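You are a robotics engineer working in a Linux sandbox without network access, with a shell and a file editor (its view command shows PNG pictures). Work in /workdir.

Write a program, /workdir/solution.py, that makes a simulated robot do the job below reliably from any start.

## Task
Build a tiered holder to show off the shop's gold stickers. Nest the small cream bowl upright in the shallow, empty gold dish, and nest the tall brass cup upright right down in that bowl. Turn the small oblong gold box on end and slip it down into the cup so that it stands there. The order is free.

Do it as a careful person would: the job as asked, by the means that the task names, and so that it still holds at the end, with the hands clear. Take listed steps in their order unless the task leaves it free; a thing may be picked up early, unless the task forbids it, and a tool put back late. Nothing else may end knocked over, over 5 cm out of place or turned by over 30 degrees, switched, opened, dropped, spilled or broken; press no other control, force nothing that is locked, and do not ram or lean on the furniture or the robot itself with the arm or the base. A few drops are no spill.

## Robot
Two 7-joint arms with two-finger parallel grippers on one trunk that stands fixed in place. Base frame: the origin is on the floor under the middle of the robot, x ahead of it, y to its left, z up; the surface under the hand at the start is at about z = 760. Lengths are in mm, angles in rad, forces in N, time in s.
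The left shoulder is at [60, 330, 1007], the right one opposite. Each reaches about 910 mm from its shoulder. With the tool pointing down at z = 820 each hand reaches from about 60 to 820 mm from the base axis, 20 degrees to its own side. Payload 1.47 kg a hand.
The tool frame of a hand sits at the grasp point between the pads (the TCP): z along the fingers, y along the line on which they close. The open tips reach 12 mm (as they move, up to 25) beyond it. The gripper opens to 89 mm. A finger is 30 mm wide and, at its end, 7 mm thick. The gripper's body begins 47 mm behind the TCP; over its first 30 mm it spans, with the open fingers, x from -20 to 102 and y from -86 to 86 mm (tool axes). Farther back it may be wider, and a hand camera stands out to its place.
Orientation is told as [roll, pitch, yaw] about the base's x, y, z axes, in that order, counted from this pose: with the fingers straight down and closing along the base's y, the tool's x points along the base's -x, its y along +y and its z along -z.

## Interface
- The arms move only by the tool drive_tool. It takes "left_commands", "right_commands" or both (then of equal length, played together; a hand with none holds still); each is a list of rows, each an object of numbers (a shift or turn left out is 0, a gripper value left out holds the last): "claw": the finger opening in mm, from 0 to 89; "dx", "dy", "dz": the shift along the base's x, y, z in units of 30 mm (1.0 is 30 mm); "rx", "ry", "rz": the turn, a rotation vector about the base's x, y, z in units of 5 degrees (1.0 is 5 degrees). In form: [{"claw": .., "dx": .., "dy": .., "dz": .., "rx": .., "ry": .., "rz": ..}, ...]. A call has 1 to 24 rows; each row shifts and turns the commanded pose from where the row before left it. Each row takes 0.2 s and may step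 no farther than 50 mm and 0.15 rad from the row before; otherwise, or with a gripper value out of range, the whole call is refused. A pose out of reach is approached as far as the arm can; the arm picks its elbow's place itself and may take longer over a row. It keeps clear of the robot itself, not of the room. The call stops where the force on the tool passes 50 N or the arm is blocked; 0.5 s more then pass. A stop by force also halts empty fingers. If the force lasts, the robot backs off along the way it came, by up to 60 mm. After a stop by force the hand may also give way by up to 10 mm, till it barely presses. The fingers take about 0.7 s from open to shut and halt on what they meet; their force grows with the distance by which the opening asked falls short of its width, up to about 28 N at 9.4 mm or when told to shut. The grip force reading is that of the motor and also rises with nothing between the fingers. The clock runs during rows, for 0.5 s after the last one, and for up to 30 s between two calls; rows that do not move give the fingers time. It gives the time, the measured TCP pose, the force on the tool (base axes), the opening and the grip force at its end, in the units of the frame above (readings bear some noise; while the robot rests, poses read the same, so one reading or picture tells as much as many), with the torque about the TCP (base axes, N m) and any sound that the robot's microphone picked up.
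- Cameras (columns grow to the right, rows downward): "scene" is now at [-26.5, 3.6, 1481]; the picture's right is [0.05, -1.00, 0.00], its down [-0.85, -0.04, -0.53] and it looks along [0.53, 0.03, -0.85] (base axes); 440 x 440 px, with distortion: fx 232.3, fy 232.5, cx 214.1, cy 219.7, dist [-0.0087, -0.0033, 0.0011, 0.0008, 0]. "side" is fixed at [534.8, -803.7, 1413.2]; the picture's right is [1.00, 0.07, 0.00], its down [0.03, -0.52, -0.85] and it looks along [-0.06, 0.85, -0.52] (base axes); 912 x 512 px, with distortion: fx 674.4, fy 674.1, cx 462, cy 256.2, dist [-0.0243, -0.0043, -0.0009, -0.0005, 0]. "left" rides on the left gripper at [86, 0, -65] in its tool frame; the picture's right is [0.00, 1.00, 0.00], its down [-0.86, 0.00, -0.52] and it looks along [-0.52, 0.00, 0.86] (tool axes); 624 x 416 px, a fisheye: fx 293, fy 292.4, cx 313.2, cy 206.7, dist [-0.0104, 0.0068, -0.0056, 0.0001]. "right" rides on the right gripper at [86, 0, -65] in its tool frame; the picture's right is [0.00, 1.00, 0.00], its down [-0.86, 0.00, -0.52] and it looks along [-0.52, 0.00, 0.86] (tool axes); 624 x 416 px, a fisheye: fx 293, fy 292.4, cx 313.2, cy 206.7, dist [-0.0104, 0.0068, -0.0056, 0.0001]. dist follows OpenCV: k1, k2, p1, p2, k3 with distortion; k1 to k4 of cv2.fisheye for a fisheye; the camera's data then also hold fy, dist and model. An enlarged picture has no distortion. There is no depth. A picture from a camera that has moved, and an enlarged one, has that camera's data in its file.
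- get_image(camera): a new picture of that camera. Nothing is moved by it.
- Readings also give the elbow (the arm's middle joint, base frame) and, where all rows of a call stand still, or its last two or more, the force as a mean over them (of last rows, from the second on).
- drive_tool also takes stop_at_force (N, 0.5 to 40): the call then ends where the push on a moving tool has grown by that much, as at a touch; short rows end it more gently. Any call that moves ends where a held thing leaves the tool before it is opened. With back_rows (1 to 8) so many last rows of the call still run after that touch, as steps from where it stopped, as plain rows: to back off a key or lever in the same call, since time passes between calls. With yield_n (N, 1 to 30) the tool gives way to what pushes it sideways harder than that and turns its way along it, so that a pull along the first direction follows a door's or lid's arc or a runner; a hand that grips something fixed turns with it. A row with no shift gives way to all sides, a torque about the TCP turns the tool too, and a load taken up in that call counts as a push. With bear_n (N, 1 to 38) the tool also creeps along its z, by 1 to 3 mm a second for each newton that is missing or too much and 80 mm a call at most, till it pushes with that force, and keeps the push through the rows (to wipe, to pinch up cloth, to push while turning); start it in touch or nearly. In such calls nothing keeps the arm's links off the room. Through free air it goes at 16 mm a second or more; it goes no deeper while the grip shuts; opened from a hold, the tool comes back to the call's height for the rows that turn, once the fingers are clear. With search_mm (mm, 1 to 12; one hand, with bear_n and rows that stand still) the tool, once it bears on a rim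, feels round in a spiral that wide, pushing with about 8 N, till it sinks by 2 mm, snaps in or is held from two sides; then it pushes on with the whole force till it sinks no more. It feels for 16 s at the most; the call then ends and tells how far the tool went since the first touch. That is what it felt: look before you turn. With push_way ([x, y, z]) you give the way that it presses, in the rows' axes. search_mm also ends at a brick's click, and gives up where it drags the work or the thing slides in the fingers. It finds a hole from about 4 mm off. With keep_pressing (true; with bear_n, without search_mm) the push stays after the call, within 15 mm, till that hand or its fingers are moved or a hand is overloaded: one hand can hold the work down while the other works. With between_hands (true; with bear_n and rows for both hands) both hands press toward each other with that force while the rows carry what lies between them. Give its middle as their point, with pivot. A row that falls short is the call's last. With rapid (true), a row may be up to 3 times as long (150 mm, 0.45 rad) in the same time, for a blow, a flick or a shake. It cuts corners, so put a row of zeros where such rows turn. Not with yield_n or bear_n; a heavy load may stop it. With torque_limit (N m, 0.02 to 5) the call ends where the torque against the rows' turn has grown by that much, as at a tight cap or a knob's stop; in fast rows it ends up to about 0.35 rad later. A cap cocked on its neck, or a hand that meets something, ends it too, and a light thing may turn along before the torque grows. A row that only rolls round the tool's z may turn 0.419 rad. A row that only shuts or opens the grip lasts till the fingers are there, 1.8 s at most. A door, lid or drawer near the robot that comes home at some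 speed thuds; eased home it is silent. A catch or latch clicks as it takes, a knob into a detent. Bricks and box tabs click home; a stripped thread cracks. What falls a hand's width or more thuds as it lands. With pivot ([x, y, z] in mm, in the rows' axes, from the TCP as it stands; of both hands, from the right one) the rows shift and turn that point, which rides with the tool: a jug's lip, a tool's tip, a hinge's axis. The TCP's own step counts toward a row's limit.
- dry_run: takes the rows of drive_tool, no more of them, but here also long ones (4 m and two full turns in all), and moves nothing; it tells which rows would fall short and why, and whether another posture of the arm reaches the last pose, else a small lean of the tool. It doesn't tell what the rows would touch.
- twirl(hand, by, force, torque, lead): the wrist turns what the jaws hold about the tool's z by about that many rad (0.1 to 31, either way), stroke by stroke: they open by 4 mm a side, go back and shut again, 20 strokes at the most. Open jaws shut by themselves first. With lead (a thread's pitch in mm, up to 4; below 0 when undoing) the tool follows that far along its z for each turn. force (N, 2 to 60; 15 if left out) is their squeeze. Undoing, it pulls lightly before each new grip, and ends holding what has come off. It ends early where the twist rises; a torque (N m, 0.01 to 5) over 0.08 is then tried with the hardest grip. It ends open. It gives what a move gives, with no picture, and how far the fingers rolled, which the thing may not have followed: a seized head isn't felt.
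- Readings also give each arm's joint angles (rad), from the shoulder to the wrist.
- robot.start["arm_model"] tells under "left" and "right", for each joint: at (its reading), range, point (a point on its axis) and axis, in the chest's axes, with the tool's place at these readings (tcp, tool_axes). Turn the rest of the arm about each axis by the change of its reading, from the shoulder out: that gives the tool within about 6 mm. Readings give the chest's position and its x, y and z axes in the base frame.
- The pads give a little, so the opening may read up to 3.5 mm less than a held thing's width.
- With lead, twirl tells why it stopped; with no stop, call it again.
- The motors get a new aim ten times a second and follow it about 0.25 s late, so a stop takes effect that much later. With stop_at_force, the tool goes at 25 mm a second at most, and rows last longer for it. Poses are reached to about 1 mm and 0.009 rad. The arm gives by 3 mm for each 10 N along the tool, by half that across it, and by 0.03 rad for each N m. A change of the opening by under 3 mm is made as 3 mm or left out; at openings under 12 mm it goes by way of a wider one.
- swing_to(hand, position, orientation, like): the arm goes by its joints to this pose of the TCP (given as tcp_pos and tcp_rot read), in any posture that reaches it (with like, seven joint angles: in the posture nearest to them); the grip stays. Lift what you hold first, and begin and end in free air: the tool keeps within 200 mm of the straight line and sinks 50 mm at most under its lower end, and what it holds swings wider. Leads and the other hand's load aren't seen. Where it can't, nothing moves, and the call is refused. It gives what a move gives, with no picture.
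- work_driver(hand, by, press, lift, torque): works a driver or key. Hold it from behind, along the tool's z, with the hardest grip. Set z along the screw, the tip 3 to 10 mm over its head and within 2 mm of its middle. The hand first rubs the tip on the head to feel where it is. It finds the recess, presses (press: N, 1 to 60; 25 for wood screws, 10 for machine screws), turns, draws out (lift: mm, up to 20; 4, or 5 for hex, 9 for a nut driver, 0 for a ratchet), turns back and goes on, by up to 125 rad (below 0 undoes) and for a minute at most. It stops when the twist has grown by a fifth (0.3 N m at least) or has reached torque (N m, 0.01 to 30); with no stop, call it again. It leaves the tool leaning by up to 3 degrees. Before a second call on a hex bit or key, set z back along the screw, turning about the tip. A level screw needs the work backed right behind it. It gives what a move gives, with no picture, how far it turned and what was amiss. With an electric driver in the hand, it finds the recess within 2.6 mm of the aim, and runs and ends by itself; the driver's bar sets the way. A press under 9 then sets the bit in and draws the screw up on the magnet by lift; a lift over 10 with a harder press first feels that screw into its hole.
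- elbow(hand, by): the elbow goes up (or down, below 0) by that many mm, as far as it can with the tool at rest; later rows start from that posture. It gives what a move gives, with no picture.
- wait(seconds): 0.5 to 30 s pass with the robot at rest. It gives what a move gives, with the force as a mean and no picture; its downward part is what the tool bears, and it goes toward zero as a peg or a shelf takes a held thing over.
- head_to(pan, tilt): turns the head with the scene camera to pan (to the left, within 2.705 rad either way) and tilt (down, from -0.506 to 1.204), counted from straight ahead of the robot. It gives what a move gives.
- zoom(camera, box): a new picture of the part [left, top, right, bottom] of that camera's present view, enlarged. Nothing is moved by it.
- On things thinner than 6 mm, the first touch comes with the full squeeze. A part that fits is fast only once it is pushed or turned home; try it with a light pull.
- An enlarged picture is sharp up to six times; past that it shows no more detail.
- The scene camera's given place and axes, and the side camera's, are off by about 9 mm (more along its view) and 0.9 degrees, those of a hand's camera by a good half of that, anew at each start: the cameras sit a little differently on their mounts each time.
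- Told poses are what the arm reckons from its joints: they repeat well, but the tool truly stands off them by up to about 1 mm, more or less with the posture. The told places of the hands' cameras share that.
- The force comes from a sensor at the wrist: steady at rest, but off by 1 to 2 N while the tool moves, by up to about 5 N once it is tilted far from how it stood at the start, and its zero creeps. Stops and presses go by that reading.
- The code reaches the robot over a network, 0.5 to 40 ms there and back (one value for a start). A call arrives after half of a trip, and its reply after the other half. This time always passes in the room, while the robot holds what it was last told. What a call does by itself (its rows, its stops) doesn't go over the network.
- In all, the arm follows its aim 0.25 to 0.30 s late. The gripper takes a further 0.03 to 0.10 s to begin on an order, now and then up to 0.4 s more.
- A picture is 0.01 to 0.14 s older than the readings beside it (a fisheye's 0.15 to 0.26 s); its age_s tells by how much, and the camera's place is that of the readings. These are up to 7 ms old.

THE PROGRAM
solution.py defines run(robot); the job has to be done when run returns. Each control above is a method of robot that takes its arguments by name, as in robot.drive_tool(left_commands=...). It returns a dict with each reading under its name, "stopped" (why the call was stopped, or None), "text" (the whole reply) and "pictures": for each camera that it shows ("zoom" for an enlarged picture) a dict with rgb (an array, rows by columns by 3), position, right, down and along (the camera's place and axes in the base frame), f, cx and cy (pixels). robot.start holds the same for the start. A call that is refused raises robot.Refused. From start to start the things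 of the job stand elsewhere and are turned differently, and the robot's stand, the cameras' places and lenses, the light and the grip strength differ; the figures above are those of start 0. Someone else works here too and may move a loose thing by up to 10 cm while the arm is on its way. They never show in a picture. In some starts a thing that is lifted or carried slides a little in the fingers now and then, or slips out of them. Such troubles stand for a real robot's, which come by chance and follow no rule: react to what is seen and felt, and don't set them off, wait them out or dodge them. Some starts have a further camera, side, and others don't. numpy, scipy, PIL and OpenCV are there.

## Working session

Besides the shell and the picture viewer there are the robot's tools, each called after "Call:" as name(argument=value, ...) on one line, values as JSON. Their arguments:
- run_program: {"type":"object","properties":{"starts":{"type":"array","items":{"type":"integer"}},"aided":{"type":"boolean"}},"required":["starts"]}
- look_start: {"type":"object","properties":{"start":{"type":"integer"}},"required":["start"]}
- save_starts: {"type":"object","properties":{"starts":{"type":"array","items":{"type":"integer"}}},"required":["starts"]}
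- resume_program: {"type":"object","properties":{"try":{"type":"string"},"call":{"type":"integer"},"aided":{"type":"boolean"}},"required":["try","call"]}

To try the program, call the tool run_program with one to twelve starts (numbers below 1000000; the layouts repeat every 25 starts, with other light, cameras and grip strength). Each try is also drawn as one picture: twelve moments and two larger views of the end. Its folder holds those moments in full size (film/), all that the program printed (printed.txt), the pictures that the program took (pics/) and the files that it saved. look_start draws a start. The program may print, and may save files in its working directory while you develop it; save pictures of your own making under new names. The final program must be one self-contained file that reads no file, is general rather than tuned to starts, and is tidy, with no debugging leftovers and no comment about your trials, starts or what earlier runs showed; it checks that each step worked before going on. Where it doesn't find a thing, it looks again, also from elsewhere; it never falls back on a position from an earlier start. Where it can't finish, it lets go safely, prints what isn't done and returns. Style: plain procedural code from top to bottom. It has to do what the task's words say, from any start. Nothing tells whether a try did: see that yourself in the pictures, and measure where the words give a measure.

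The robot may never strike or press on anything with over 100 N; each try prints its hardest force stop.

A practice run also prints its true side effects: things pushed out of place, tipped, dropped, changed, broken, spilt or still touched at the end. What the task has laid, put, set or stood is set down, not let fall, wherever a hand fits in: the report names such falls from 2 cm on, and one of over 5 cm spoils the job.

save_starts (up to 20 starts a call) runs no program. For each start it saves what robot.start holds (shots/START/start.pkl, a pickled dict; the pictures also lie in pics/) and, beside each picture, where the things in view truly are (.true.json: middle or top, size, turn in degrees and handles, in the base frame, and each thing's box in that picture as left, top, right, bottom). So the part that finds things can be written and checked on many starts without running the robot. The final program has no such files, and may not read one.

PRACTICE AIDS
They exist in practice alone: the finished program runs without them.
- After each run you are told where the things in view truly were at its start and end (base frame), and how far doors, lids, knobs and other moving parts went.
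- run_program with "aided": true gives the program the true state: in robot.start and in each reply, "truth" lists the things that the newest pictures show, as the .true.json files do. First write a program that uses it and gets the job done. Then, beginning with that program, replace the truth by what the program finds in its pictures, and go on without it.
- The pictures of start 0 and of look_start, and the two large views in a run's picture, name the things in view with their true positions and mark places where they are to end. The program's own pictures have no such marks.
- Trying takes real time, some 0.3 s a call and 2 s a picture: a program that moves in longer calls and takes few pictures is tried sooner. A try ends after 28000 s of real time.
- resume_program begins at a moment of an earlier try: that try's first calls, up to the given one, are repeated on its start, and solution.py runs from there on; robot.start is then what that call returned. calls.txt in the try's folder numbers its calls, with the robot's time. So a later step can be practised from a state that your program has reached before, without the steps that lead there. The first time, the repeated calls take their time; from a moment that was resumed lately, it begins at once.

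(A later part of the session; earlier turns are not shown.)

```bash
cd /workdir; cat > truth.py <<'E'
import json,glob,pickle
def truth(s):
    T={}
    for f in glob.glob(f'shots/{s}/pics/*.true.json'):
        for t in json.load(open(f))['things']:
            k=t['name']+('_top' if 'top' in t else '')
            if t['name']=='sticker pack': k+=str(t['centre'])
            T[k]=t
    return T
def start(s): return pickle.load(open(f'shots/{s}/start.pkl','rb'))
E
python3 -c "
from truth import *
for s in range(40):
    T=truth(s); d=start(s)
    print(s, list(d['pictures']), d['left_tcp_pos'], d['right_tcp_pos'], d['chest position'], d['head pan, tilt'])
    for k in ['small bowl','coin dish','brass cup','gold sticker box']:
        t=T.get(k)
        print('    ',k, t and (t['centre'],t['size'],t['yaw'],t['tilt'],t['foot_top_z']))
    if s<25: print('     other', [(k[:14],t.get('centre')) for k,t in T.items() if 'centre' in t and k not in ['small bowl','coin dish','brass cup','gold sticker box'] and not k.startswith('sticker')], len([k for k in T if k.startswith('sticker')]))
"
```

```text
0 ['scene', 'right', 'left', 'side'] [400.1, 233.4, 1073.9] [444.9, -127.3, 1037.5] [0.1, 0.0, 1006.9] [0.049, 1.014]
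     small bowl ([226.0, -188.0, 784.0], [112.0, 109.0, 49.0], -86.0, 0, [760.0, 809.0])
     coin dish ([379.0, 45.0, 769.0], [110.0, 107.0, 18.0], 32.0, 0, [760.0, 778.0])
     brass cup ([283.0, 260.0, 810.0], [86.0, 86.0, 100.0], -125.0, 0, [760.0, 860.0])
     gold sticker box ([817.0, -17.0, 775.0], [38.0, 100.0, 31.0], -92.0, 0, [760.0, 791.0])
     other [('wooden rubber ', [490.0, -200.0, 799.0]), ('kraft card', [500.0, -70.0, 760.0])] 7
1 ['scene', 'right', 'left', 'side'] [387.0, 253.5, 1078.7] [377.7, -101.9, 1142.7] [-0.0, -0.0, 1006.9] [0.023, 0.97]
     small bowl ([233.0, -161.0, 784.0], [112.0, 109.0, 49.0], -96.0, 0, [760.0, 809.0])
     coin dish ([356.0, 44.0, 769.0], [110.0, 107.0, 18.0], 150.0, 0, [760.0, 778.0])
     brass cup ([323.0, 244.0, 810.0], [86.0, 86.0, 100.0], 85.0, 0, [760.0, 860.0])
     gold sticker box ([817.0, -17.0, 775.0], [38.0, 100.0, 31.0], -92.0, 0, [760.0, 791.0])
     other [('clear tray', [552.0, 148.0, 785.0])] 8
2 ['scene', 'right', 'left', 'side'] [350.3, 175.2, 1124.2] [413.6, -207.5, 1058.0] [-0.3, -0.0, 1007.1] [-0.096, 0.838]
     small bowl ([346.0, -238.0, 784.0], [112.0, 109.0, 49.0], -174.0, 0, [760.0, 809.0])
     coin dish ([367.0, -19.0, 769.0], [110.0, 107.0, 18.0], 43.0, 0, [760.0, 778.0])
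     brass cup ([398.0, 196.0, 810.0], [86.0, 86.0, 100.0], -119.0, 0, [760.0, 860.0])
     gold sticker box ([817.0, 33.0, 775.0], [38.0, 100.0, 31.0], -92.0, 0, [760.0, 791.0])
     other [('wooden rubber ', [490.0, -150.0, 799.0]), ('ink pad', [540.0, -280.0, 768.0]), ('kraft card', [500.0, -20.0, 760.0])] 6
3 ['scene', 'right', 'left', 'side'] [433.8, 162.1, 1072.4] [415.5, -204.0, 1071.0] [-0.1, -0.1, 1007.1] [-0.072, 0.883]
     small bowl ([290.0, -234.0, 784.0], [112.0, 109.0, 49.0], -164.0, 0, [760.0, 809.0])
     coin dish None
     brass cup ([322.0, 244.0, 810.0], [86.0, 86.0, 100.0], -34.0, 0, [760.0, 860.0])
     gold sticker box ([817.0, 33.0, 775.0], [38.0, 100.0, 31.0], -92.0, 0, [760.0, 791.0])
     other [('wooden rubber ', [490.0, -150.0, 799.0]), ('clear tray', [552.0, 198.0, 785.0])] 8
4 ['scene', 'right', 'left', 'side'] [346.3, 183.3, 1108.3] [385.2, -66.8, 1145.9] [0.1, 0.1, 1007.0] [0.291, 1.044]
     small bowl ([298.0, -125.0, 784.0], [112.0, 109.0, 49.0], 119.0, 0, [760.0, 809.0])
     coin dish ([242.0, 107.0, 769.0], [110.0, 107.0, 18.0], -16.0, 0, [760.0, 778.0])
     brass cup ([409.0, 211.0, 810.0], [86.0, 86.0, 100.0], 173.0, 0, [760.0, 860.0])
     gold sticker box ([817.0, 83.0, 775.0], [38.0, 100.0, 31.0], -92.0, 0, [760.0, 791.0])
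     other [('wooden rubber ', [490.0, -100.0, 799.0]), ('clear tray', [552.0, 248.0, 785.0])] 7
5 ['scene', 'right', 'left', 'side'] [401.2, 230.4, 1056.1] [439.1, -145.7, 1049.4] [0.0, -0.1, 1006.9] [0.12, 0.899]
     small bowl ([327.0, -181.0, 784.0], [112.0, 109.0, 49.0], 76.0, 0, [760.0, 809.0])
     coin dish None
     brass cup ([416.0, 275.0, 810.0], [86.0, 86.0, 100.0], -17.0, 0, [760.0, 860.0])
     gold sticker box ([817.0, 83.0, 775.0], [38.0, 100.0, 31.0], -92.0, 0, [760.0, 791.0])
     other [('wooden rubber ', [490.0, -100.0, 799.0]), ('ink pad', [540.0, -230.0, 768.0])] 8
6 ['scene', 'right', 'left', 'side'] [429.1, 173.5, 1075.2] [353.6, -168.7, 1101.8] [-0.0, 0.0, 1006.9] [-0.017, 0.909]
     small bowl ([307.0, -253.0, 784.0], [112.0, 109.0, 49.0], 72.0, 0, [760.0, 809.0])
     coin dish None
     brass cup ([266.0, 180.0, 810.0], [86.0, 86.0, 100.0], 75.0, 0, [760.0, 860.0])
     gold sticker box ([817.0, 33.0, 775.0], [38.0, 100.0, 31.0], -92.0, 0, [760.0, 791.0])
     other [('clear tray', [552.0, 198.0, 785.0]), ('wooden rubber ', [490.0, -150.0, 799.0])] 8
7 ['scene', 'right', 'left', 'side'] [409.1, 216.7, 1086.3] [421.2, -192.4, 1056.1] [-0.1, -0.1, 1007.0] [0.157, 1.042]
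     small bowl ([338.0, -186.0, 784.0], [112.0, 109.0, 49.0], 175.0, 0, [760.0, 809.0])
     coin dish None
     brass cup ([245.0, 211.0, 810.0], [86.0, 86.0, 100.0], 85.0, 0, [760.0, 860.0])
     gold sticker box ([817.0, 33.0, 775.0], [38.0, 100.0, 31.0], -92.0, 0, [760.0, 791.0])
     other [('wooden rubber ', [490.0, -150.0, 799.0]), ('ink pad', [540.0, -280.0, 768.0])] 8
8 ['scene', 'right', 'left', 'side'] [344.8, 185.5, 1143.9] [358.2, -159.3, 1120.9] [0.0, 0.1, 1007.1] [0.031, 1.063]
     small bowl ([235.0, -218.0, 784.0], [112.0, 109.0, 49.0], -78.0, 0, [760.0, 809.0])
     coin dish ([338.0, -1.0, 769.0], [110.0, 107.0, 18.0], -45.0, 0, [760.0, 778.0])
     brass cup ([401.0, 221.0, 810.0], [86.0, 86.0, 100.0], -145.0, 0, [760.0, 860.0])
     gold sticker box ([817.0, 33.0, 775.0], [38.0, 100.0, 31.0], -92.0, 0, [760.0, 791.0])
     other [('wooden rubber ', [490.0, -150.0, 799.0]), ('ink pad', [540.0, -280.0, 768.0])] 7
9 ['scene', 'right', 'left', 'side'] [367.3, 135.6, 1098.3] [441.8, -265.4, 1102.5] [0.0, -0.1, 1006.9] [-0.047, 1.026]
     small bowl ([299.0, -252.0, 784.0], [112.0, 109.0, 49.0], -76.0, 0, [760.0, 809.0])
     coin dish None
     brass cup ([338.0, 199.0, 810.0], [86.0, 86.0, 100.0], 40.0, 0, [760.0, 860.0])
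     gold sticker box ([817.0, -17.0, 775.0], [38.0, 100.0, 31.0], -92.0, 0, [760.0, 791.0])
     other [('wooden rubber ', [490.0, -200.0, 799.0]), ('ink pad', [540.0, -330.0, 768.0])] 8
10 ['scene', 'right', 'left', 'side'] [376.7, 107.3, 1077.4] [355.3, -164.5, 1116.4] [0.0, -0.3, 1007.0] [-0.01, 0.993]
     small bowl ([356.0, -242.0, 784.0], [112.0, 109.0, 49.0], -170.0, 0, [760.0, 809.0])
     coin dish None
     brass cup ([299.0, 152.0, 810.0], [86.0, 86.0, 100.0], -173.0, 0, [760.0, 860.0])
     gold sticker box ([817.0, 33.0, 775.0], [38.0, 100.0, 31.0], -92.0, 0, [760.0, 791.0])
     other [('wooden rubber ', [490.0, -150.0, 799.0]), ('clear tray', [552.0, 198.0, 785.0])] 8
11 ['scene', 'right', 'left', 'side'] [429.7, 172.3, 1051.8] [374.3, -114.7, 1080.2] [-0.1, -0.0, 1007.0] [0.028, 0.998]
     small bowl ([332.0, -197.0, 784.0], [112.0, 109.0, 49.0], -142.0, 0, [760.0, 809.0])
     coin dish ([356.0, 57.0, 769.0], [110.0, 107.0, 18.0], -91.0, 0, [760.0, 778.0])
     brass cup ([303.0, 250.0, 810.0], [86.0, 86.0, 100.0], 128.0, 0, [760.0, 860.0])
     gold sticker box ([817.0, 33.0, 775.0], [38.0, 100.0, 31.0], -92.0, 0, [760.0, 791.0])
     other [('clear tray', [552.0, 198.0, 785.0])] 8
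12 ['scene', 'right', 'left', 'side'] [398.7, 235.6, 1097.6] [386.7, -63.0, 1053.4] [0.0, 0.1, 1007.0] [0.105, 0.99]
     small bowl ([246.0, -73.0, 784.0], [112.0, 109.0, 49.0], -67.0, 0, [760.0, 809.0])
     coin dish ([394.0, 21.0, 769.0], [110.0, 107.0, 18.0], -94.0, 0, [760.0, 778.0])
     brass cup ([387.0, 252.0, 810.0], [86.0, 86.0, 100.0], 114.0, 0, [760.0, 860.0])
     gold sticker box ([817.0, 33.0, 775.0], [38.0, 100.0, 31.0], -92.0, 0, [760.0, 791.0])
     other [('wooden rubber ', [490.0, -150.0, 799.0]), ('kraft card', [500.0, -20.0, 760.0])] 7
13 ['scene', 'right', 'left', 'side'] [437.0, 151.2, 1043.6] [366.5, -138.0, 1084.5] [-0.1, 0.1, 1007.1] [-0.115, 1.038]
     small bowl ([363.0, -215.0, 784.0], [112.0, 109.0, 49.0], 171.0, 0, [760.0, 809.0])
     coin dish ([389.0, 60.0, 769.0], [110.0, 107.0, 18.0], -79.0, 0, [760.0, 778.0])
     brass cup ([225.0, 98.0, 810.0], [86.0, 86.0, 100.0], 88.0, 0, [760.0, 860.0])
     gold sticker box ([817.0, 83.0, 775.0], [38.0, 100.0, 31.0], -92.0, 0, [760.0, 791.0])
     other [('clear tray', [552.0, 248.0, 785.0])] 8
14 ['scene', 'right', 'left', 'side'] [435.3, 157.5, 1069.2] [438.2, -150.0, 1051.6] [-0.1, 0.0, 1007.1] [0.079, 0.96]
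     small bowl ([308.0, -237.0, 784.0], [112.0, 109.0, 49.0], -123.0, 0, [760.0, 809.0])
     coin dish None
     brass cup ([284.0, 210.0, 810.0], [86.0, 86.0, 100.0], 39.0, 0, [760.0, 860.0])
     gold sticker box ([817.0, 83.0, 775.0], [38.0, 100.0, 31.0], -92.0, 0, [760.0, 791.0])
     other [('wooden rubber ', [490.0, -100.0, 799.0]), ('ink pad', [540.0, -230.0, 768.0])] 8
15 ['scene', 'right', 'left', 'side'] [368.2, 132.6, 1078.7] [365.8, -140.3, 1095.5] [0.0, 0.0, 1007.0] [0.058, 0.949]
     small bowl ([257.0, -197.0, 784.0], [112.0, 109.0, 49.0], -53.0, 0, [760.0, 809.0])
     coin dish ([340.0, 41.0, 769.0], [110.0, 107.0, 18.0], -40.0, 0, [760.0, 778.0])
     brass cup ([266.0, 192.0, 810.0], [86.0, 86.0, 100.0], -140.0, 0, [760.0, 860.0])
     gold sticker box ([817.0, 33.0, 775.0], [38.0, 100.0, 31.0], -92.0, 0, [760.0, 791.0])
     other [('wooden rubber ', [490.0, -150.0, 799.0])] 8
16 ['scene', 'right', 'left', 'side'] [396.9, 502.9, 1090.3] [462.5, 14.6, 1050.1] [-0.1, 0.0, 1006.9] [0.576, 0.981]
     small bowl ([243.0, 15.0, 784.0], [112.0, 109.0, 49.0], -176.0, 0, [760.0, 809.0])
     coin dish ([326.0, 166.0, 769.0], [110.0, 107.0, 18.0], -69.0, 0, [760.0, 778.0])
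     brass cup ([305.0, 366.0, 810.0], [86.0, 86.0, 100.0], 119.0, 0, [760.0, 860.0])
     gold sticker box ([817.0, 83.0, 775.0], [38.0, 100.0, 31.0], -92.0, 0, [760.0, 791.0])
     other [('wooden rubber ', [490.0, -100.0, 799.0]), ('kraft card', [500.0, 30.0, 760.0]), ('greeting card ', [683.0, 71.0, 793.0])] 6
17 ['scene', 'right', 'left', 'side'] [374.6, 272.6, 1102.2] [455.6, -82.0, 1047.3] [0.2, 0.1, 1006.9] [0.248, 0.836]
     small bowl ([383.0, -115.0, 784.0], [112.0, 109.0, 49.0], -88.0, 0, [760.0, 809.0])
     coin dish None
     brass cup ([369.0, 361.0, 810.0], [86.0, 86.0, 100.0], 73.0, 0, [760.0, 860.0])
     gold sticker box ([817.0, 83.0, 775.0], [38.0, 100.0, 31.0], -92.0, 0, [760.0, 791.0])
     other [('wooden rubber ', [490.0, -100.0, 799.0]), ('kraft card', [500.0, 30.0, 760.0]), ('ink pad', [540.0, -230.0, 768.0]), ('greeting card ', [699.0, -48.0, 793.0])] 6
18 ['scene', 'right', 'left', 'side'] [336.9, 199.5, 1136.8] [376.2, -109.6, 1073.1] [-0.1, -0.0, 1007.1] [0.091, 0.929]
     small bowl ([335.0, -151.0, 784.0], [112.0, 109.0, 49.0], 180.0, 0, [760.0, 809.0])
     coin dish ([262.0, 84.0, 769.0], [110.0, 107.0, 18.0], -49.0, 0, [760.0, 778.0])
     brass cup ([379.0, 261.0, 810.0], [86.0, 86.0, 100.0], 46.0, 0, [760.0, 860.0])
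     gold sticker box ([817.0, 83.0, 775.0], [38.0, 100.0, 31.0], -92.0, 0, [760.0, 791.0])
     other [('wooden rubber ', [490.0, -100.0, 799.0]), ('ink pad', [540.0, -230.0, 768.0]), ('kraft card', [500.0, 30.0, 760.0])] 6
19 ['scene', 'right', 'left', 'side'] [414.6, 206.6, 1094.6] [361.6, -149.8, 1119.5] [0.2, -0.0, 1007.1] [0.15, 0.998]
     small bowl ([299.0, -153.0, 784.0], [112.0, 109.0, 49.0], -99.0, 0, [760.0, 809.0])
     coin dish None
     brass cup ([316.0, 244.0, 810.0], [86.0, 86.0, 100.0], -174.0, 0, [760.0, 860.0])
     gold sticker box ([817.0, 33.0, 775.0], [38.0, 100.0, 31.0], -92.0, 0, [760.0, 791.0])
     other [('clear tray', [552.0, 198.0, 785.0]), ('wooden rubber ', [490.0, -150.0, 799.0])] 8
20 ['scene', 'right', 'left', 'side'] [375.6, 109.4, 1082.1] [338.2, -197.2, 1134.1] [0.0, -0.2, 1007.0] [-0.239, 0.988]
     small bowl ([307.0, -281.0, 784.0], [112.0, 109.0, 49.0], -146.0, 0, [760.0, 809.0])
     coin dish ([336.0, -70.0, 769.0], [110.0, 107.0, 18.0], -136.0, 0, [760.0, 778.0])
     brass cup ([294.0, 182.0, 810.0], [86.0, 86.0, 100.0], 3.0, 0, [760.0, 860.0])
     gold sticker box ([817.0, -17.0, 775.0], [38.0, 100.0, 31.0], -92.0, 0, [760.0, 791.0])
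     other [('clear tray', [552.0, 148.0, 785.0])] 8
21 ['scene', 'right', 'left', 'side'] [409.7, 215.8, 1047.1] [381.0, -89.2, 1110.9] [-0.1, 0.2, 1007.0] [0.18, 1.101]
     small bowl ([249.0, -136.0, 784.0], [112.0, 109.0, 49.0], -19.0, 0, [760.0, 809.0])
     coin dish ([267.0, 82.0, 769.0], [110.0, 107.0, 18.0], -102.0, 0, [760.0, 778.0])
     brass cup ([287.0, 225.0, 810.0], [86.0, 86.0, 100.0], -45.0, 0, [760.0, 860.0])
     gold sticker box ([817.0, 83.0, 775.0], [38.0, 100.0, 31.0], -92.0, 0, [760.0, 791.0])
     other [('clear tray', [552.0, 248.0, 785.0])] 8
22 ['scene', 'right', 'left', 'side'] [334.9, 203.0, 1141.6] [371.1, -125.1, 1076.5] [-0.1, 0.1, 1006.9] [0.103, 1.016]
     small bowl ([357.0, -142.0, 784.0], [112.0, 109.0, 49.0], 85.0, 0, [760.0, 809.0])
     coin dish ([347.0, 58.0, 769.0], [110.0, 107.0, 18.0], -135.0, 0, [760.0, 778.0])
     brass cup ([351.0, 229.0, 810.0], [86.0, 86.0, 100.0], 131.0, 0, [760.0, 860.0])
     gold sticker box ([817.0, 83.0, 775.0], [38.0, 100.0, 31.0], -92.0, 0, [760.0, 791.0])
     other [('wooden rubber ', [490.0, -100.0, 799.0]), ('ink pad', [540.0, -230.0, 768.0]), ('kraft card', [500.0, 30.0, 760.0])] 6
23 ['scene', 'right', 'left', 'side'] [342.4, 311.1, 1134.2] [457.3, -69.1, 1042.5] [-0.1, -0.0, 1006.9] [0.234, 0.826]
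     small bowl ([320.0, -101.0, 784.0], [112.0, 109.0, 49.0], -110.0, 0, [760.0, 809.0])
     coin dish ([372.0, 169.0, 769.0], [110.0, 107.0, 18.0], -96.0, 0, [760.0, 778.0])
     brass cup ([270.0, 343.0, 810.0], [86.0, 86.0, 100.0], -71.0, 0, [760.0, 860.0])
     gold sticker box ([817.0, 83.0, 775.0], [38.0, 100.0, 31.0], -92.0, 0, [760.0, 791.0])
     other [('wooden rubber ', [490.0, -100.0, 799.0]), ('kraft card', [500.0, 30.0, 760.0]), ('ink pad', [540.0, -230.0, 768.0]), ('greeting card ', [683.0, 71.0, 793.0])] 3
24 ['scene', 'right', 'left', 'side'] [392.3, 244.2, 1081.8] [443.9, -130.7, 1048.3] [0.0, -0.0, 1006.9] [0.077, 1.011]
     small bowl ([267.0, -100.0, 784.0], [112.0, 109.0, 49.0], 172.0, 0, [760.0, 809.0])
     coin dish None
     brass cup ([294.0, 259.0, 810.0], [86.0, 86.0, 100.0], 32.0, 0, [760.0, 860.0])
     gold sticker box ([817.0, 83.0, 775.0], [38.0, 100.0, 31.0], -92.0, 0, [760.0, 791.0])
     other [('wooden rubber ', [490.0, -100.0, 799.0]), ('ink pad', [540.0, -230.0, 768.0]), ('kraft card', [500.0, 30.0, 760.0])] 7
25 ['scene', 'right', 'left', 'side'] [344.7, 184.2, 1140.6] [380.6, -91.2, 1098.4] [0.1, -0.0, 1007.0] [0.094, 0.913]
     small bowl ([226.0, -188.0, 784.0], [112.0, 109.0, 49.0], -86.0, 0, [760.0, 809.0])
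     coin dish ([379.0, 45.0, 769.0], [110.0, 107.0, 18.0], 32.0, 0, [760.0, 778.0])
     brass cup ([283.0, 260.0, 810.0], [86.0, 86.0, 100.0], -125.0, 0, [760.0, 860.0])
     gold sticker box ([817.0, -17.0, 775.0], [38.0, 100.0, 31.0], -92.0, 0, [760.0, 791.0])
26 ['scene', 'right', 'left', 'side'] [387.1, 253.3, 1097.7] [374.7, -113.7, 1143.6] [0.0, 0.1, 1007.0] [0.204, 0.867]
     small bowl ([233.0, -161.0, 784.0], [112.0, 109.0, 49.0], -96.0, 0, [760.0, 809.0])
     coin dish None
     brass cup ([323.0, 244.0, 810.0], [86.0, 86.0, 100.0], 85.0, 0, [760.0, 860.0])
     gold sticker box ([817.0, -17.0, 775.0], [38.0, 100.0, 31.0], -92.0, 0, [760.0, 791.0])
27 ['scene', 'right', 'left', 'side'] [375.7, 108.2, 1119.3] [408.6, -217.1, 1091.6] [-0.3, -0.2, 1006.9] [-0.016, 0.972]
     small bowl ([346.0, -238.0, 784.0], [112.0, 109.0, 49.0], -174.0, 0, [760.0, 809.0])
     coin dish ([367.0, -19.0, 769.0], [110.0, 107.0, 18.0], 43.0, 0, [760.0, 778.0])
     brass cup ([398.0, 196.0, 810.0], [86.0, 86.0, 100.0], -119.0, 0, [760.0, 860.0])
     gold sticker box ([817.0, 33.0, 775.0], [38.0, 100.0, 31.0], -92.0, 0, [760.0, 791.0])
28 ['scene', 'right', 'left', 'side'] [436.4, 153.6, 1047.6] [367.8, -134.5, 1077.9] [-0.0, -0.0, 1006.9] [0.131, 1.059]
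     small bowl ([290.0, -234.0, 784.0], [112.0, 109.0, 49.0], -164.0, 0, [760.0, 809.0])
     coin dish None
     brass cup ([322.0, 244.0, 810.0], [86.0, 86.0, 100.0], -34.0, 0, [760.0, 860.0])
     gold sticker box ([817.0, 33.0, 775.0], [38.0, 100.0, 31.0], -92.0, 0, [760.0, 791.0])
29 ['scene', 'right', 'left', 'side'] [471.5, 314.9, 1044.8] [382.0, -88.1, 1068.4] [-0.0, -0.0, 1006.9] [0.035, 1.045]
     small bowl ([298.0, -125.0, 784.0], [112.0, 109.0, 49.0], 119.0, 0, [760.0, 809.0])
     coin dish None
     brass cup ([409.0, 211.0, 810.0], [86.0, 86.0, 100.0], 173.0, 0, [760.0, 860.0])
     gold sticker box ([817.0, 83.0, 775.0], [38.0, 100.0, 31.0], -92.0, 0, [760.0, 791.0])
30 ['scene', 'right', 'left', 'side'] [401.2, 231.1, 1103.4] [365.7, -139.6, 1138.0] [0.2, 0.0, 1006.9] [0.079, 0.826]
     small bowl ([327.0, -181.0, 784.0], [112.0, 109.0, 49.0], 76.0, 0, [760.0, 809.0])
     coin dish None
     brass cup ([416.0, 275.0, 810.0], [86.0, 86.0, 100.0], -17.0, 0, [760.0, 860.0])
     gold sticker box ([817.0, 83.0, 775.0], [38.0, 100.0, 31.0], -92.0, 0, [760.0, 791.0])
31 ['scene', 'right', 'left', 'side'] [423.5, 186.7, 1054.5] [343.1, -189.0, 1114.2] [0.1, -0.0, 1007.1] [-0.023, 0.866]
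     small bowl ([307.0, -253.0, 784.0], [112.0, 109.0, 49.0], 72.0, 0, [760.0, 809.0])
     coin dish ([339.0, 16.0, 769.0], [110.0, 107.0, 18.0], -6.0, 0, [760.0, 778.0])
     brass cup ([266.0, 180.0, 810.0], [86.0, 86.0, 100.0], 75.0, 0, [760.0, 860.0])
     gold sticker box ([817.0, 33.0, 775.0], [38.0, 100.0, 31.0], -92.0, 0, [760.0, 791.0])
32 ['scene', 'right', 'left', 'side'] [428.9, 174.0, 1036.9] [440.1, -144.9, 1041.2] [0.3, -0.2, 1007.0] [0.225, 0.82]
     small bowl ([338.0, -186.0, 784.0], [112.0, 109.0, 49.0], 175.0, 0, [760.0, 809.0])
     coin dish None
     brass cup ([245.0, 211.0, 810.0], [86.0, 86.0, 100.0], 85.0, 0, [760.0, 860.0])
     gold sticker box ([817.0, 33.0, 775.0], [38.0, 100.0, 31.0], -92.0, 0, [760.0, 791.0])
33 ['scene', 'right', 'left', 'side'] [357.9, 159.6, 1104.9] [412.8, -209.4, 1045.9] [0.1, 0.0, 1007.1] [0.03, 1.086]
     small bowl ([235.0, -218.0, 784.0], [112.0, 109.0, 49.0], -79.0, 0, [760.0, 809.0])
     coin dish ([338.0, -1.0, 769.0], [110.0, 107.0, 18.0], -45.0, 0, [760.0, 778.0])
     brass cup ([401.0, 221.0, 810.0], [86.0, 86.0, 100.0], -145.0, 0, [760.0, 860.0])
     gold sticker box ([817.0, 33.0, 775.0], [38.0, 100.0, 31.0], -92.0, 0, [760.0, 791.0])
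34 ['scene', 'right', 'left', 'side'] [420.8, 193.0, 1037.5] [347.8, -180.8, 1142.2] [-0.1, 0.0, 1007.0] [-0.038, 0.965]
     small bowl ([299.0, -252.0, 784.0], [112.0, 109.0, 49.0], -76.0, 0, [760.0, 809.0])
     coin dish ([261.0, -8.0, 769.0], [110.0, 107.0, 18.0], -119.0, 0, [760.0, 778.0])
     brass cup ([338.0, 199.0, 810.0], [86.0, 86.0, 100.0], 40.0, 0, [760.0, 860.0])
     gold sticker box ([817.0, -17.0, 775.0], [38.0, 100.0, 31.0], -92.0, 0, [760.0, 791.0])
35 ['scene', 'right', 'left', 'side'] [373.2, 118.4, 1139.0] [409.5, -216.1, 1066.1] [-0.1, 0.1, 1007.0] [-0.105, 0.887]
     small bowl ([356.0, -242.0, 784.0], [112.0, 109.0, 49.0], -170.0, 0, [760.0, 809.0])
     coin dish ([280.0, -50.0, 769.0], [110.0, 107.0, 18.0], 118.0, 0, [760.0, 778.0])
     brass cup ([299.0, 152.0, 810.0], [86.0, 86.0, 100.0], -173.0, 0, [760.0, 860.0])
     gold sticker box ([817.0, 33.0, 775.0], [38.0, 100.0, 31.0], -92.0, 0, [760.0, 791.0])
36 ['scene', 'right', 'left', 'side'] [360.3, 153.7, 1097.1] [373.5, -116.8, 1129.5] [0.3, 0.1, 1006.9] [0.098, 1.042]
     small bowl ([332.0, -197.0, 784.0], [112.0, 109.0, 49.0], -142.0, 0, [760.0, 809.0])
     coin dish ([356.0, 57.0, 769.0], [110.0, 107.0, 18.0], -91.0, 0, [760.0, 778.0])
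     brass cup ([303.0, 250.0, 810.0], [86.0, 86.0, 100.0], 128.0, 0, [760.0, 860.0])
     gold sticker box ([817.0, 33.0, 775.0], [38.0, 100.0, 31.0], -92.0, 0, [760.0, 791.0])
37 ['scene', 'right', 'left', 'side'] [396.7, 238.3, 1037.4] [371.0, -126.2, 1087.1] [0.0, 0.1, 1007.0] [0.326, 0.911]
     small bowl ([246.0, -73.0, 784.0], [112.0, 109.0, 49.0], -67.0, 0, [760.0, 809.0])
     coin dish None
     brass cup ([387.0, 252.0, 810.0], [86.0, 86.0, 100.0], 114.0, 0, [760.0, 860.0])
     gold sticker box ([817.0, 33.0, 775.0], [38.0, 100.0, 31.0], -92.0, 0, [760.0, 791.0])
38 ['scene', 'right', 'left', 'side'] [377.1, 105.4, 1109.7] [352.4, -170.5, 1119.3] [-0.1, -0.2, 1007.2] [-0.072, 0.97]
     small bowl ([363.0, -215.0, 784.0], [112.0, 109.0, 49.0], 171.0, 0, [760.0, 809.0])
     coin dish ([389.0, 60.0, 769.0], [110.0, 107.0, 18.0], -79.0, 0, [760.0, 778.0])
     brass cup ([225.0, 98.0, 810.0], [86.0, 86.0, 100.0], 88.0, 0, [760.0, 860.0])
     gold sticker box ([817.0, 83.0, 775.0], [38.0, 100.0, 31.0], -92.0, 0, [760.0, 791.0])
39 ['scene', 'right', 'left', 'side'] [365.9, 139.4, 1115.9] [422.1, -190.2, 1065.7] [-0.1, -0.1, 1006.9] [-0.07, 0.845]
     small bowl ([308.0, -237.0, 784.0], [112.0, 109.0, 49.0], -123.0, 0, [760.0, 809.0])
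     coin dish ([378.0, 53.0, 769.0], [110.0, 107.0, 18.0], -120.0, 0, [760.0, 778.0])
     brass cup ([284.0, 210.0, 810.0], [86.0, 86.0, 100.0], 39.0, 0, [760.0, 860.0])
     gold sticker box ([817.0, 83.0, 775.0], [38.0, 100.0, 31.0], -92.0, 0, [760.0, 791.0])
```

```bash
cd /workdir; mkdir -p v; python3 -c "
from truth import *
import cv2,numpy as np
d=start(0)
im=d['pictures']['side']['rgb']
cv2.imwrite('v/a.png',cv2.resize(im[:,:,::-1],None,fx=1.8,fy=1.8,interpolation=cv2.INTER_CUBIC))
im=d['pictures']['right']['rgb']
cv2.imwrite('v/b.png',cv2.resize(im[:,:,::-1],None,fx=2.2,fy=2.2,interpolation=cv2.INTER_CUBIC))
ims=[start(s)['pictures']['scene']['rgb'][:,:,::-1] for s in [1,3,4,16,17,20]]
cv2.imwrite('v/c.png',np.vstack([np.hstack(ims[:3]),np.hstack(ims[3:])]))
"
```

```text
(no output)
```

View /workdir/v/a.png

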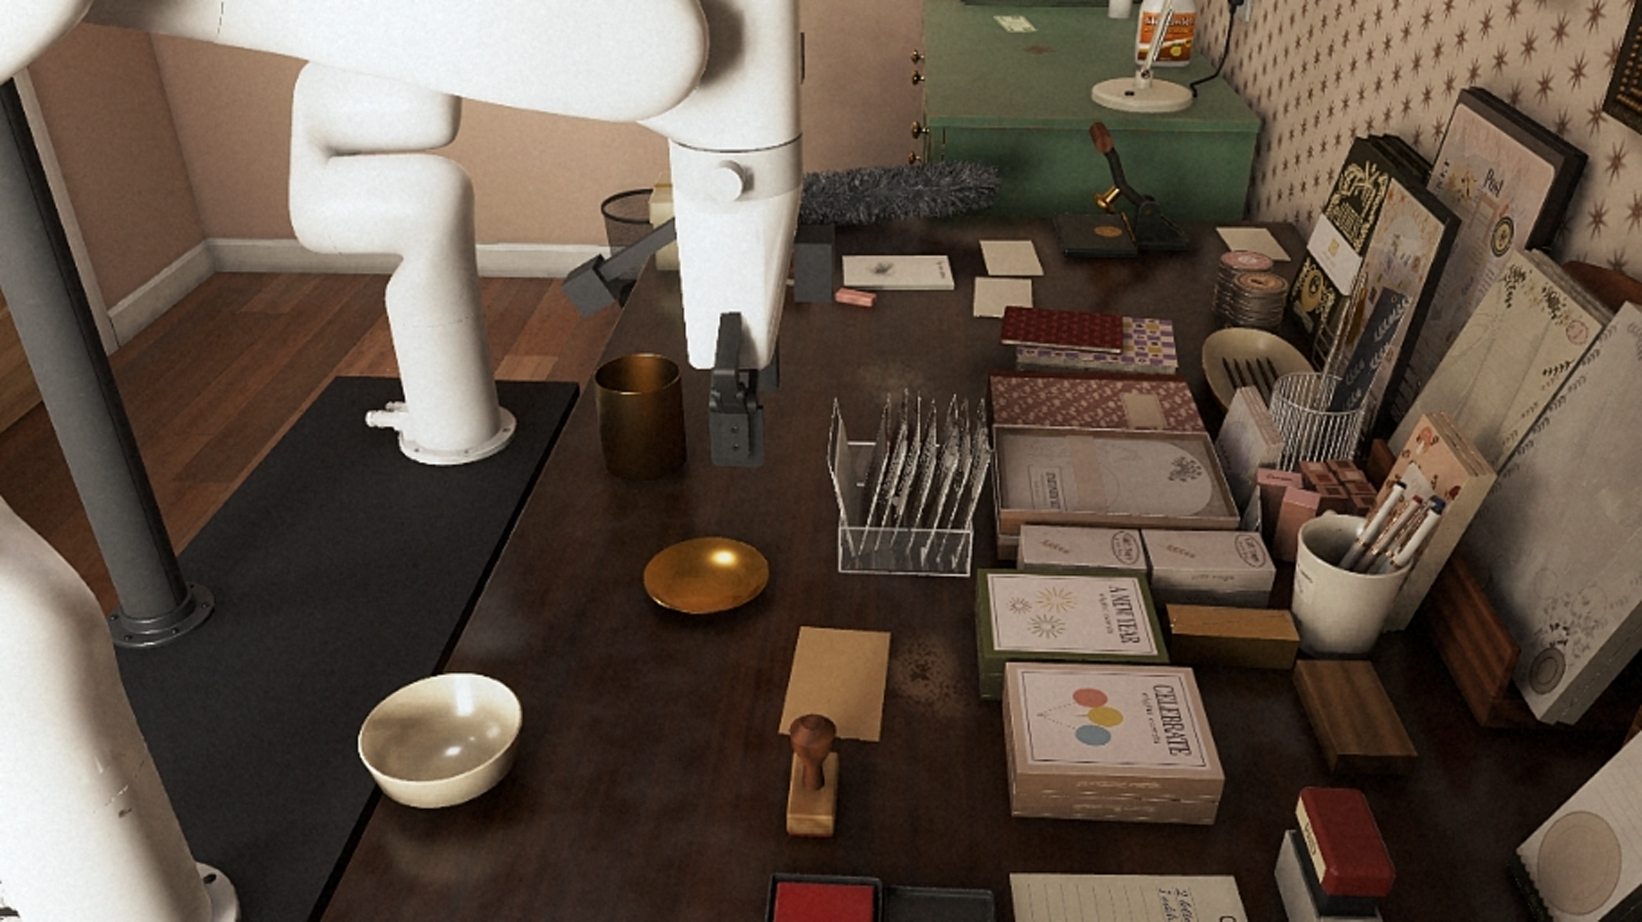

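View /workdir/v/b.png

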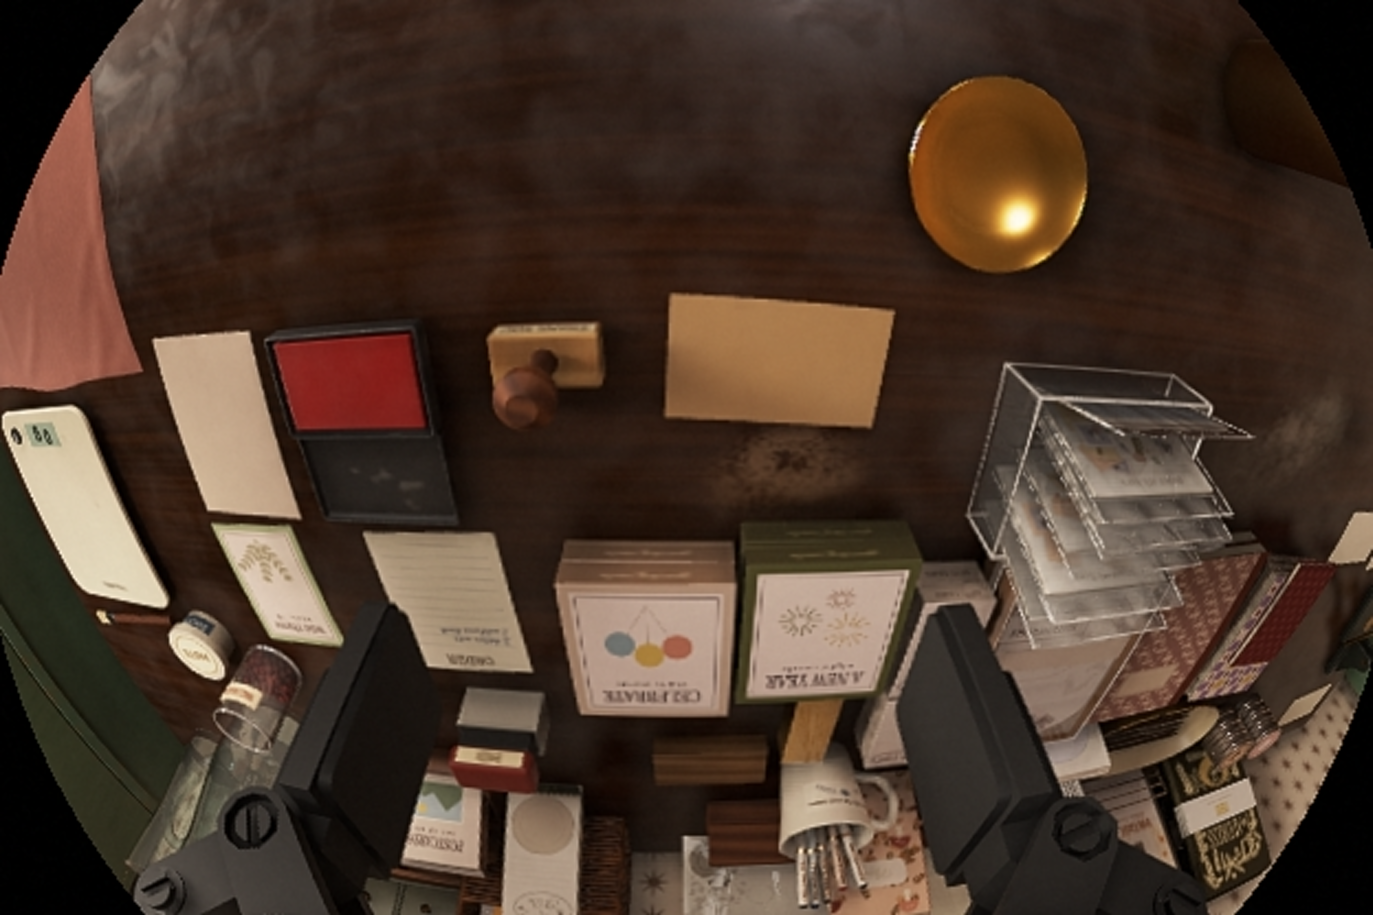

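View /workdir/v/c.png

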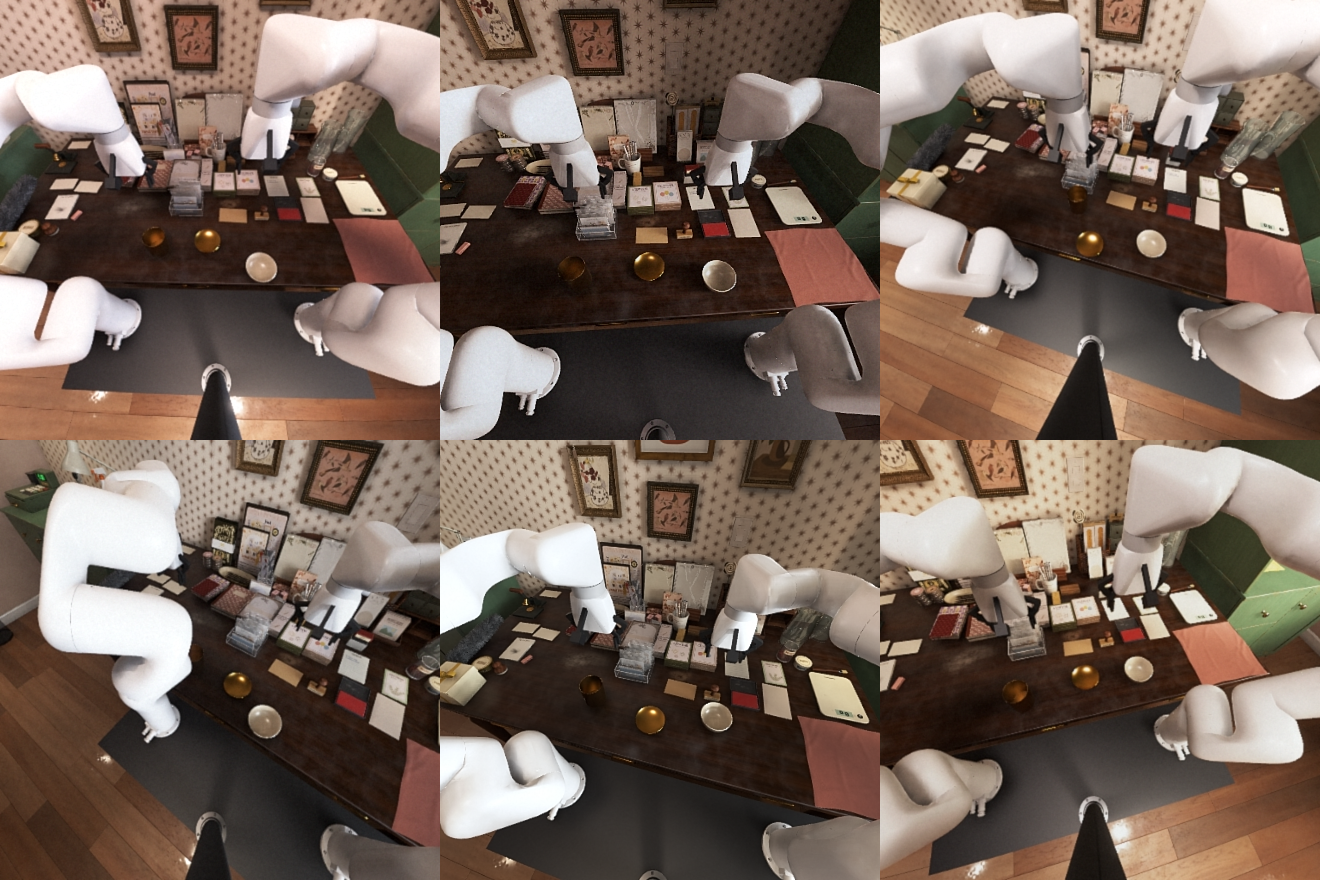

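```bash
cd /workdir; cat > kin.py <<'E'
import numpy as np
from scipy.spatial.transform import Rotation as Rot
from scipy.optimize import least_squares
DOWN=np.diag([-1.,1,-1])
def rv(v): return Rot.from_rotvec(v).as_matrix()
def fk(m,q):
    R=np.eye(3); t=np.zeros(3); pts=[]
    for p,a,q0,qi in zip(m['point'],m['axis'],m['at'],q):
        p=np.array(p);a=np.array(a)/np.linalg.norm(a)
        pts.append(R@p+t+[0,0,1007])
        Ri=rv(a*(qi-q0)); t=t+R@(p-Ri@p); R=R@Ri
    return R@np.array(m['tcp'])+t+[0,0,1007], R@np.array(m['tool_axes']).T, pts
def ik(m,p,R,q0,w=2.0):
    lo,hi=np.array(m['range']).T
    def f(q):
        a,B,_=fk(m,q)
        return np.r_[a-p,200*Rot.from_matrix(B@R.T).as_rotvec(),w*(q-q0)]
    r=least_squares(f,np.clip(q0,lo+.06,hi-.06),bounds=(lo+.05,hi-.05))
    return r.x,np.linalg.norm(r.fun[:6])
def ori(yaw,pitch=0,roll=0):
    return rv([0,0,np.radians(yaw)])@rv([0,np.radians(pitch),0])@rv([np.radians(roll),0,0])@DOWN
E
python3 -c "
from kin import *; from truth import *
np.set_printoptions(precision=2,suppress=True)
M=start(0)['arm_model']
for h in ['left','right']:
  m=M[h]; q0=np.array(m['at']); q0[6]+=np.pi
  for y in [-17,33,83]:
    for th in [30,35,40,45,55]:
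      q,e=ik(m,np.array([817,y,780.]),ori(180,th),q0)
      _,_,pts=fk(m,q)
      print(h,y,th,round(e,1),q,np.linalg.norm(pts[4]-pts[0]).round(),pts[3].round(),pts[4].round())
print(ori(180,45))
"; python3 -c "
import json
from truth import *
for s in [16,17,3]:
  for k,t in truth(s).items():
    if not k.startswith('sticker p'): print(s,{a:b for a,b in t.items() if a!='box'})
" | grep -v -e brass -e bowl
```

```text
left -17 30 40.5 [ 3.   -1.69 -1.54  1.06 -2.15  1.11  1.01] 614.0 [356. 318. 974.] [623.  91. 955.]
left -17 35 33.3 [ 3.   -1.71 -1.53  1.08 -2.25  1.1   1.06] 612.0 [355. 318. 968.] [618.  86. 946.]
left -17 40 26.7 [ 3.   -1.73 -1.53  1.1  -2.36  1.08  1.11] 610.0 [354. 318. 962.] [613.  82. 937.]
left -17 45 20.8 [ 3.   -1.75 -1.54  1.11 -2.47  1.07  1.16] 608.0 [353. 318. 956.] [607.  77. 926.]
left -17 55 0.1 [ 0.79  1.32 -0.66  1.05 -0.35  0.1   1.2 ] 615.0 [ 289.  143. 1039.] [599.  54. 899.]
left 33 30 16.1 [ 3.   -1.67 -1.54  0.99 -2.1   1.16  0.94] 621.0 [356. 318. 980.] [639. 111. 964.]
left 33 35 7.9 [ 3.   -1.69 -1.54  1.01 -2.19  1.14  0.99] 619.0 [356. 318. 975.] [634. 105. 955.]
left 33 40 0.7 [ 3.   -1.67 -1.6   1.03 -2.24  1.09  1.06] 617.0 [356. 318. 976.] [630. 100. 945.]
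left 33 45 0.1 [ 2.99 -1.55 -1.83  1.08 -2.18  0.95  1.23] 612.0 [ 357.  324. 1000.] [625. 105. 937.]
left 33 55 0.1 [ 2.93 -1.59 -1.83  1.19 -2.48  0.94  1.43] 599.0 [357. 341. 989.] [609. 108. 913.]
left 83 30 0.1 [ 2.98 -1.5  -1.84  0.96 -1.77  1.04  0.92] 623.0 [ 357.  327. 1014.] [654. 144. 971.]
left 83 35 0.1 [ 2.92 -1.5  -1.84  1.07 -1.91  1.    1.03] 613.0 [ 357.  345. 1013.] [643. 148. 960.]
left 83 40 0.1 [ 2.87 -1.52 -1.83  1.15 -2.05  0.96  1.13] 603.0 [ 356.  359. 1009.] [633. 152. 948.]
left 83 45 0.1 [ 2.84 -1.54 -1.82  1.22 -2.21  0.95  1.23] 595.0 [ 355.  370. 1003.] [624. 155. 936.]
left 83 55 0.1 [ 2.78 -1.59 -1.81  1.32 -2.51  0.93  1.41] 582.0 [352. 386. 989.] [608. 158. 912.]
right -17 30 0.2 [ 0.54  1.3  -0.27  0.72  0.02  0.66  0.52] 640.0 [ 321. -190. 1036.] [636. -55. 961.]
right -17 35 0.1 [ 0.59  1.24 -0.32  0.91 -0.02  0.48  0.58] 628.0 [ 313. -181. 1056.] [623. -59. 946.]
right -17 40 0.1 [ 0.63  1.21 -0.38  1.02 -0.06  0.33  0.66] 618.0 [ 306. -173. 1064.] [612. -63. 930.]
right -17 45 0.1 [ 0.7   1.22 -0.47  1.1  -0.08  0.2   0.75] 610.0 [ 299. -162. 1064.] [603. -68. 915.]
right -17 55 0.1 [ 0.85  1.32 -0.73  1.2   0.03 -0.01  0.88] 598.0 [ 280. -133. 1042.] [587. -75. 882.]
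right 33 30 11.1 [ 0.55  1.47 -0.29  0.41  0.    0.78  0.59] 649.0 [ 320. -187.  985.] [627. -18. 957.]
right 33 35 2.1 [ 0.58  1.48 -0.34  0.43 -0.01  0.71  0.64] 649.0 [ 318. -183.  984.] [623. -14. 946.]
right 33 40 0.2 [ 0.64  1.37 -0.39  0.71 -0.06  0.5   0.72] 641.0 [ 309. -168. 1019.] [615. -17. 932.]
right 33 45 0.1 [ 0.7   1.34 -0.48  0.85 -0.1   0.36  0.82] 633.0 [ 301. -157. 1029.] [606. -22. 918.]
right 33 55 0.1 [ 0.84  1.39 -0.73  0.99 -0.07  0.14  1.02] 621.0 [ 283. -133. 1021.] [592. -32. 889.]
right 83 30 30.6 [ 0.61  1.49 -0.31  0.4   0.    0.73  0.65] 649.0 [ 312. -174.  981.] [609.  11. 949.]
right 83 35 22.4 [ 0.63  1.51 -0.38  0.4  -0.    0.68  0.7 ] 649.0 [ 310. -172.  976.] [606.  14. 939.]
right 83 40 14.9 [ 0.65  1.53 -0.45  0.4  -0.01  0.62  0.76] 649.0 [ 309. -171.  971.] [602.  17. 928.]
right 83 45 8.3 [ 0.67  1.56 -0.53  0.41 -0.02  0.57  0.84] 649.0 [ 307. -169.  966.] [599.  19. 916.]
right 83 55 0.3 [ 0.74  1.54 -0.68  0.56 -0.17  0.38  1.09] 647.0 [ 299. -156.  975.] [595.  15. 893.]
[[ 0.71 -0.    0.71]
 [-0.   -1.   -0.  ]
 [ 0.71  0.   -0.71]]
16 {'name': 'coin dish', 'top': [326.0, 166.0, 762.0], 'size': [56.0, 56.0], 'yaw': -69.0}
16 {'name': 'gold sticker box', 'centre': [817.0, 83.0, 775.0], 'size': [38.0, 100.0, 31.0], 'yaw': -92.0, 'tilt': 0, 'foot_top_z': [760.0, 791.0]}
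16 {'name': 'wooden rubber stamp', 'centre': [490.0, -100.0, 799.0], 'size': [62.0, 32.0, 78.0], 'yaw': -90.0, 'tilt': 0, 'foot_top_z': [760.0, 838.0]}
16 {'name': 'kraft card', 'centre': [500.0, 30.0, 760.0], 'size': [127.0, 76.0, 1.0], 'yaw': -93.0, 'tilt': 0, 'foot_top_z': [760.0, 761.0]}
16 {'name': 'greeting card box', 'centre': [683.0, 71.0, 793.0], 'size': [114.0, 140.0, 22.0], 'yaw': -90.0, 'tilt': 0, 'foot_top_z': [782.0, 804.0]}
16 {'name': 'coin dish', 'centre': [326.0, 166.0, 769.0], 'size': [110.0, 107.0, 18.0], 'yaw': -69.0, 'tilt': 0, 'foot_top_z': [760.0, 778.0]}
17 {'name': 'coin dish', 'top': [327.0, 119.0, 762.0], 'size': [56.0, 56.0], 'yaw': 134.0}
17 {'name': 'gold sticker box', 'centre': [817.0, 83.0, 775.0], 'size': [38.0, 100.0, 31.0], 'yaw': -92.0, 'tilt': 0, 'foot_top_z': [760.0, 791.0]}
17 {'name': 'wooden rubber stamp', 'centre': [490.0, -100.0, 799.0], 'size': [62.0, 32.0, 78.0], 'yaw': -90.0, 'tilt': 0, 'foot_top_z': [760.0, 838.0]}
17 {'name': 'kraft card', 'centre': [500.0, 30.0, 760.0], 'size': [127.0, 76.0, 1.0], 'yaw': -93.0, 'tilt': 0, 'foot_top_z': [760.0, 761.0]}
17 {'name': 'ink pad', 'centre': [540.0, -230.0, 768.0], 'size': [110.0, 144.0, 16.0], 'yaw': -90.0, 'tilt': 0, 'foot_top_z': [760.0, 776.0]}
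17 {'name': 'greeting card box', 'centre': [699.0, -48.0, 793.0], 'size': [114.0, 140.0, 22.0], 'yaw': -90.0, 'tilt': 0, 'foot_top_z': [782.0, 804.0]}
3 {'name': 'coin dish', 'top': [356.0, -3.0, 762.0], 'size': [56.0, 56.0], 'yaw': 154.0}
3 {'name': 'gold sticker box', 'centre': [817.0, 33.0, 775.0], 'size': [38.0, 100.0, 31.0], 'yaw': -92.0, 'tilt': 0, 'foot_top_z': [760.0, 791.0]}
3 {'name': 'wooden rubber stamp', 'centre': [490.0, -150.0, 799.0], 'size': [62.0, 32.0, 78.0], 'yaw': -90.0, 'tilt': 0, 'foot_top_z': [760.0, 838.0]}
3 {'name': 'clear tray', 'centre': [552.0, 198.0, 785.0], 'size': [150.0, 118.0, 50.0], 'yaw': -90.0, 'tilt': 0, 'foot_top_z': [760.0, 810.0]}
```

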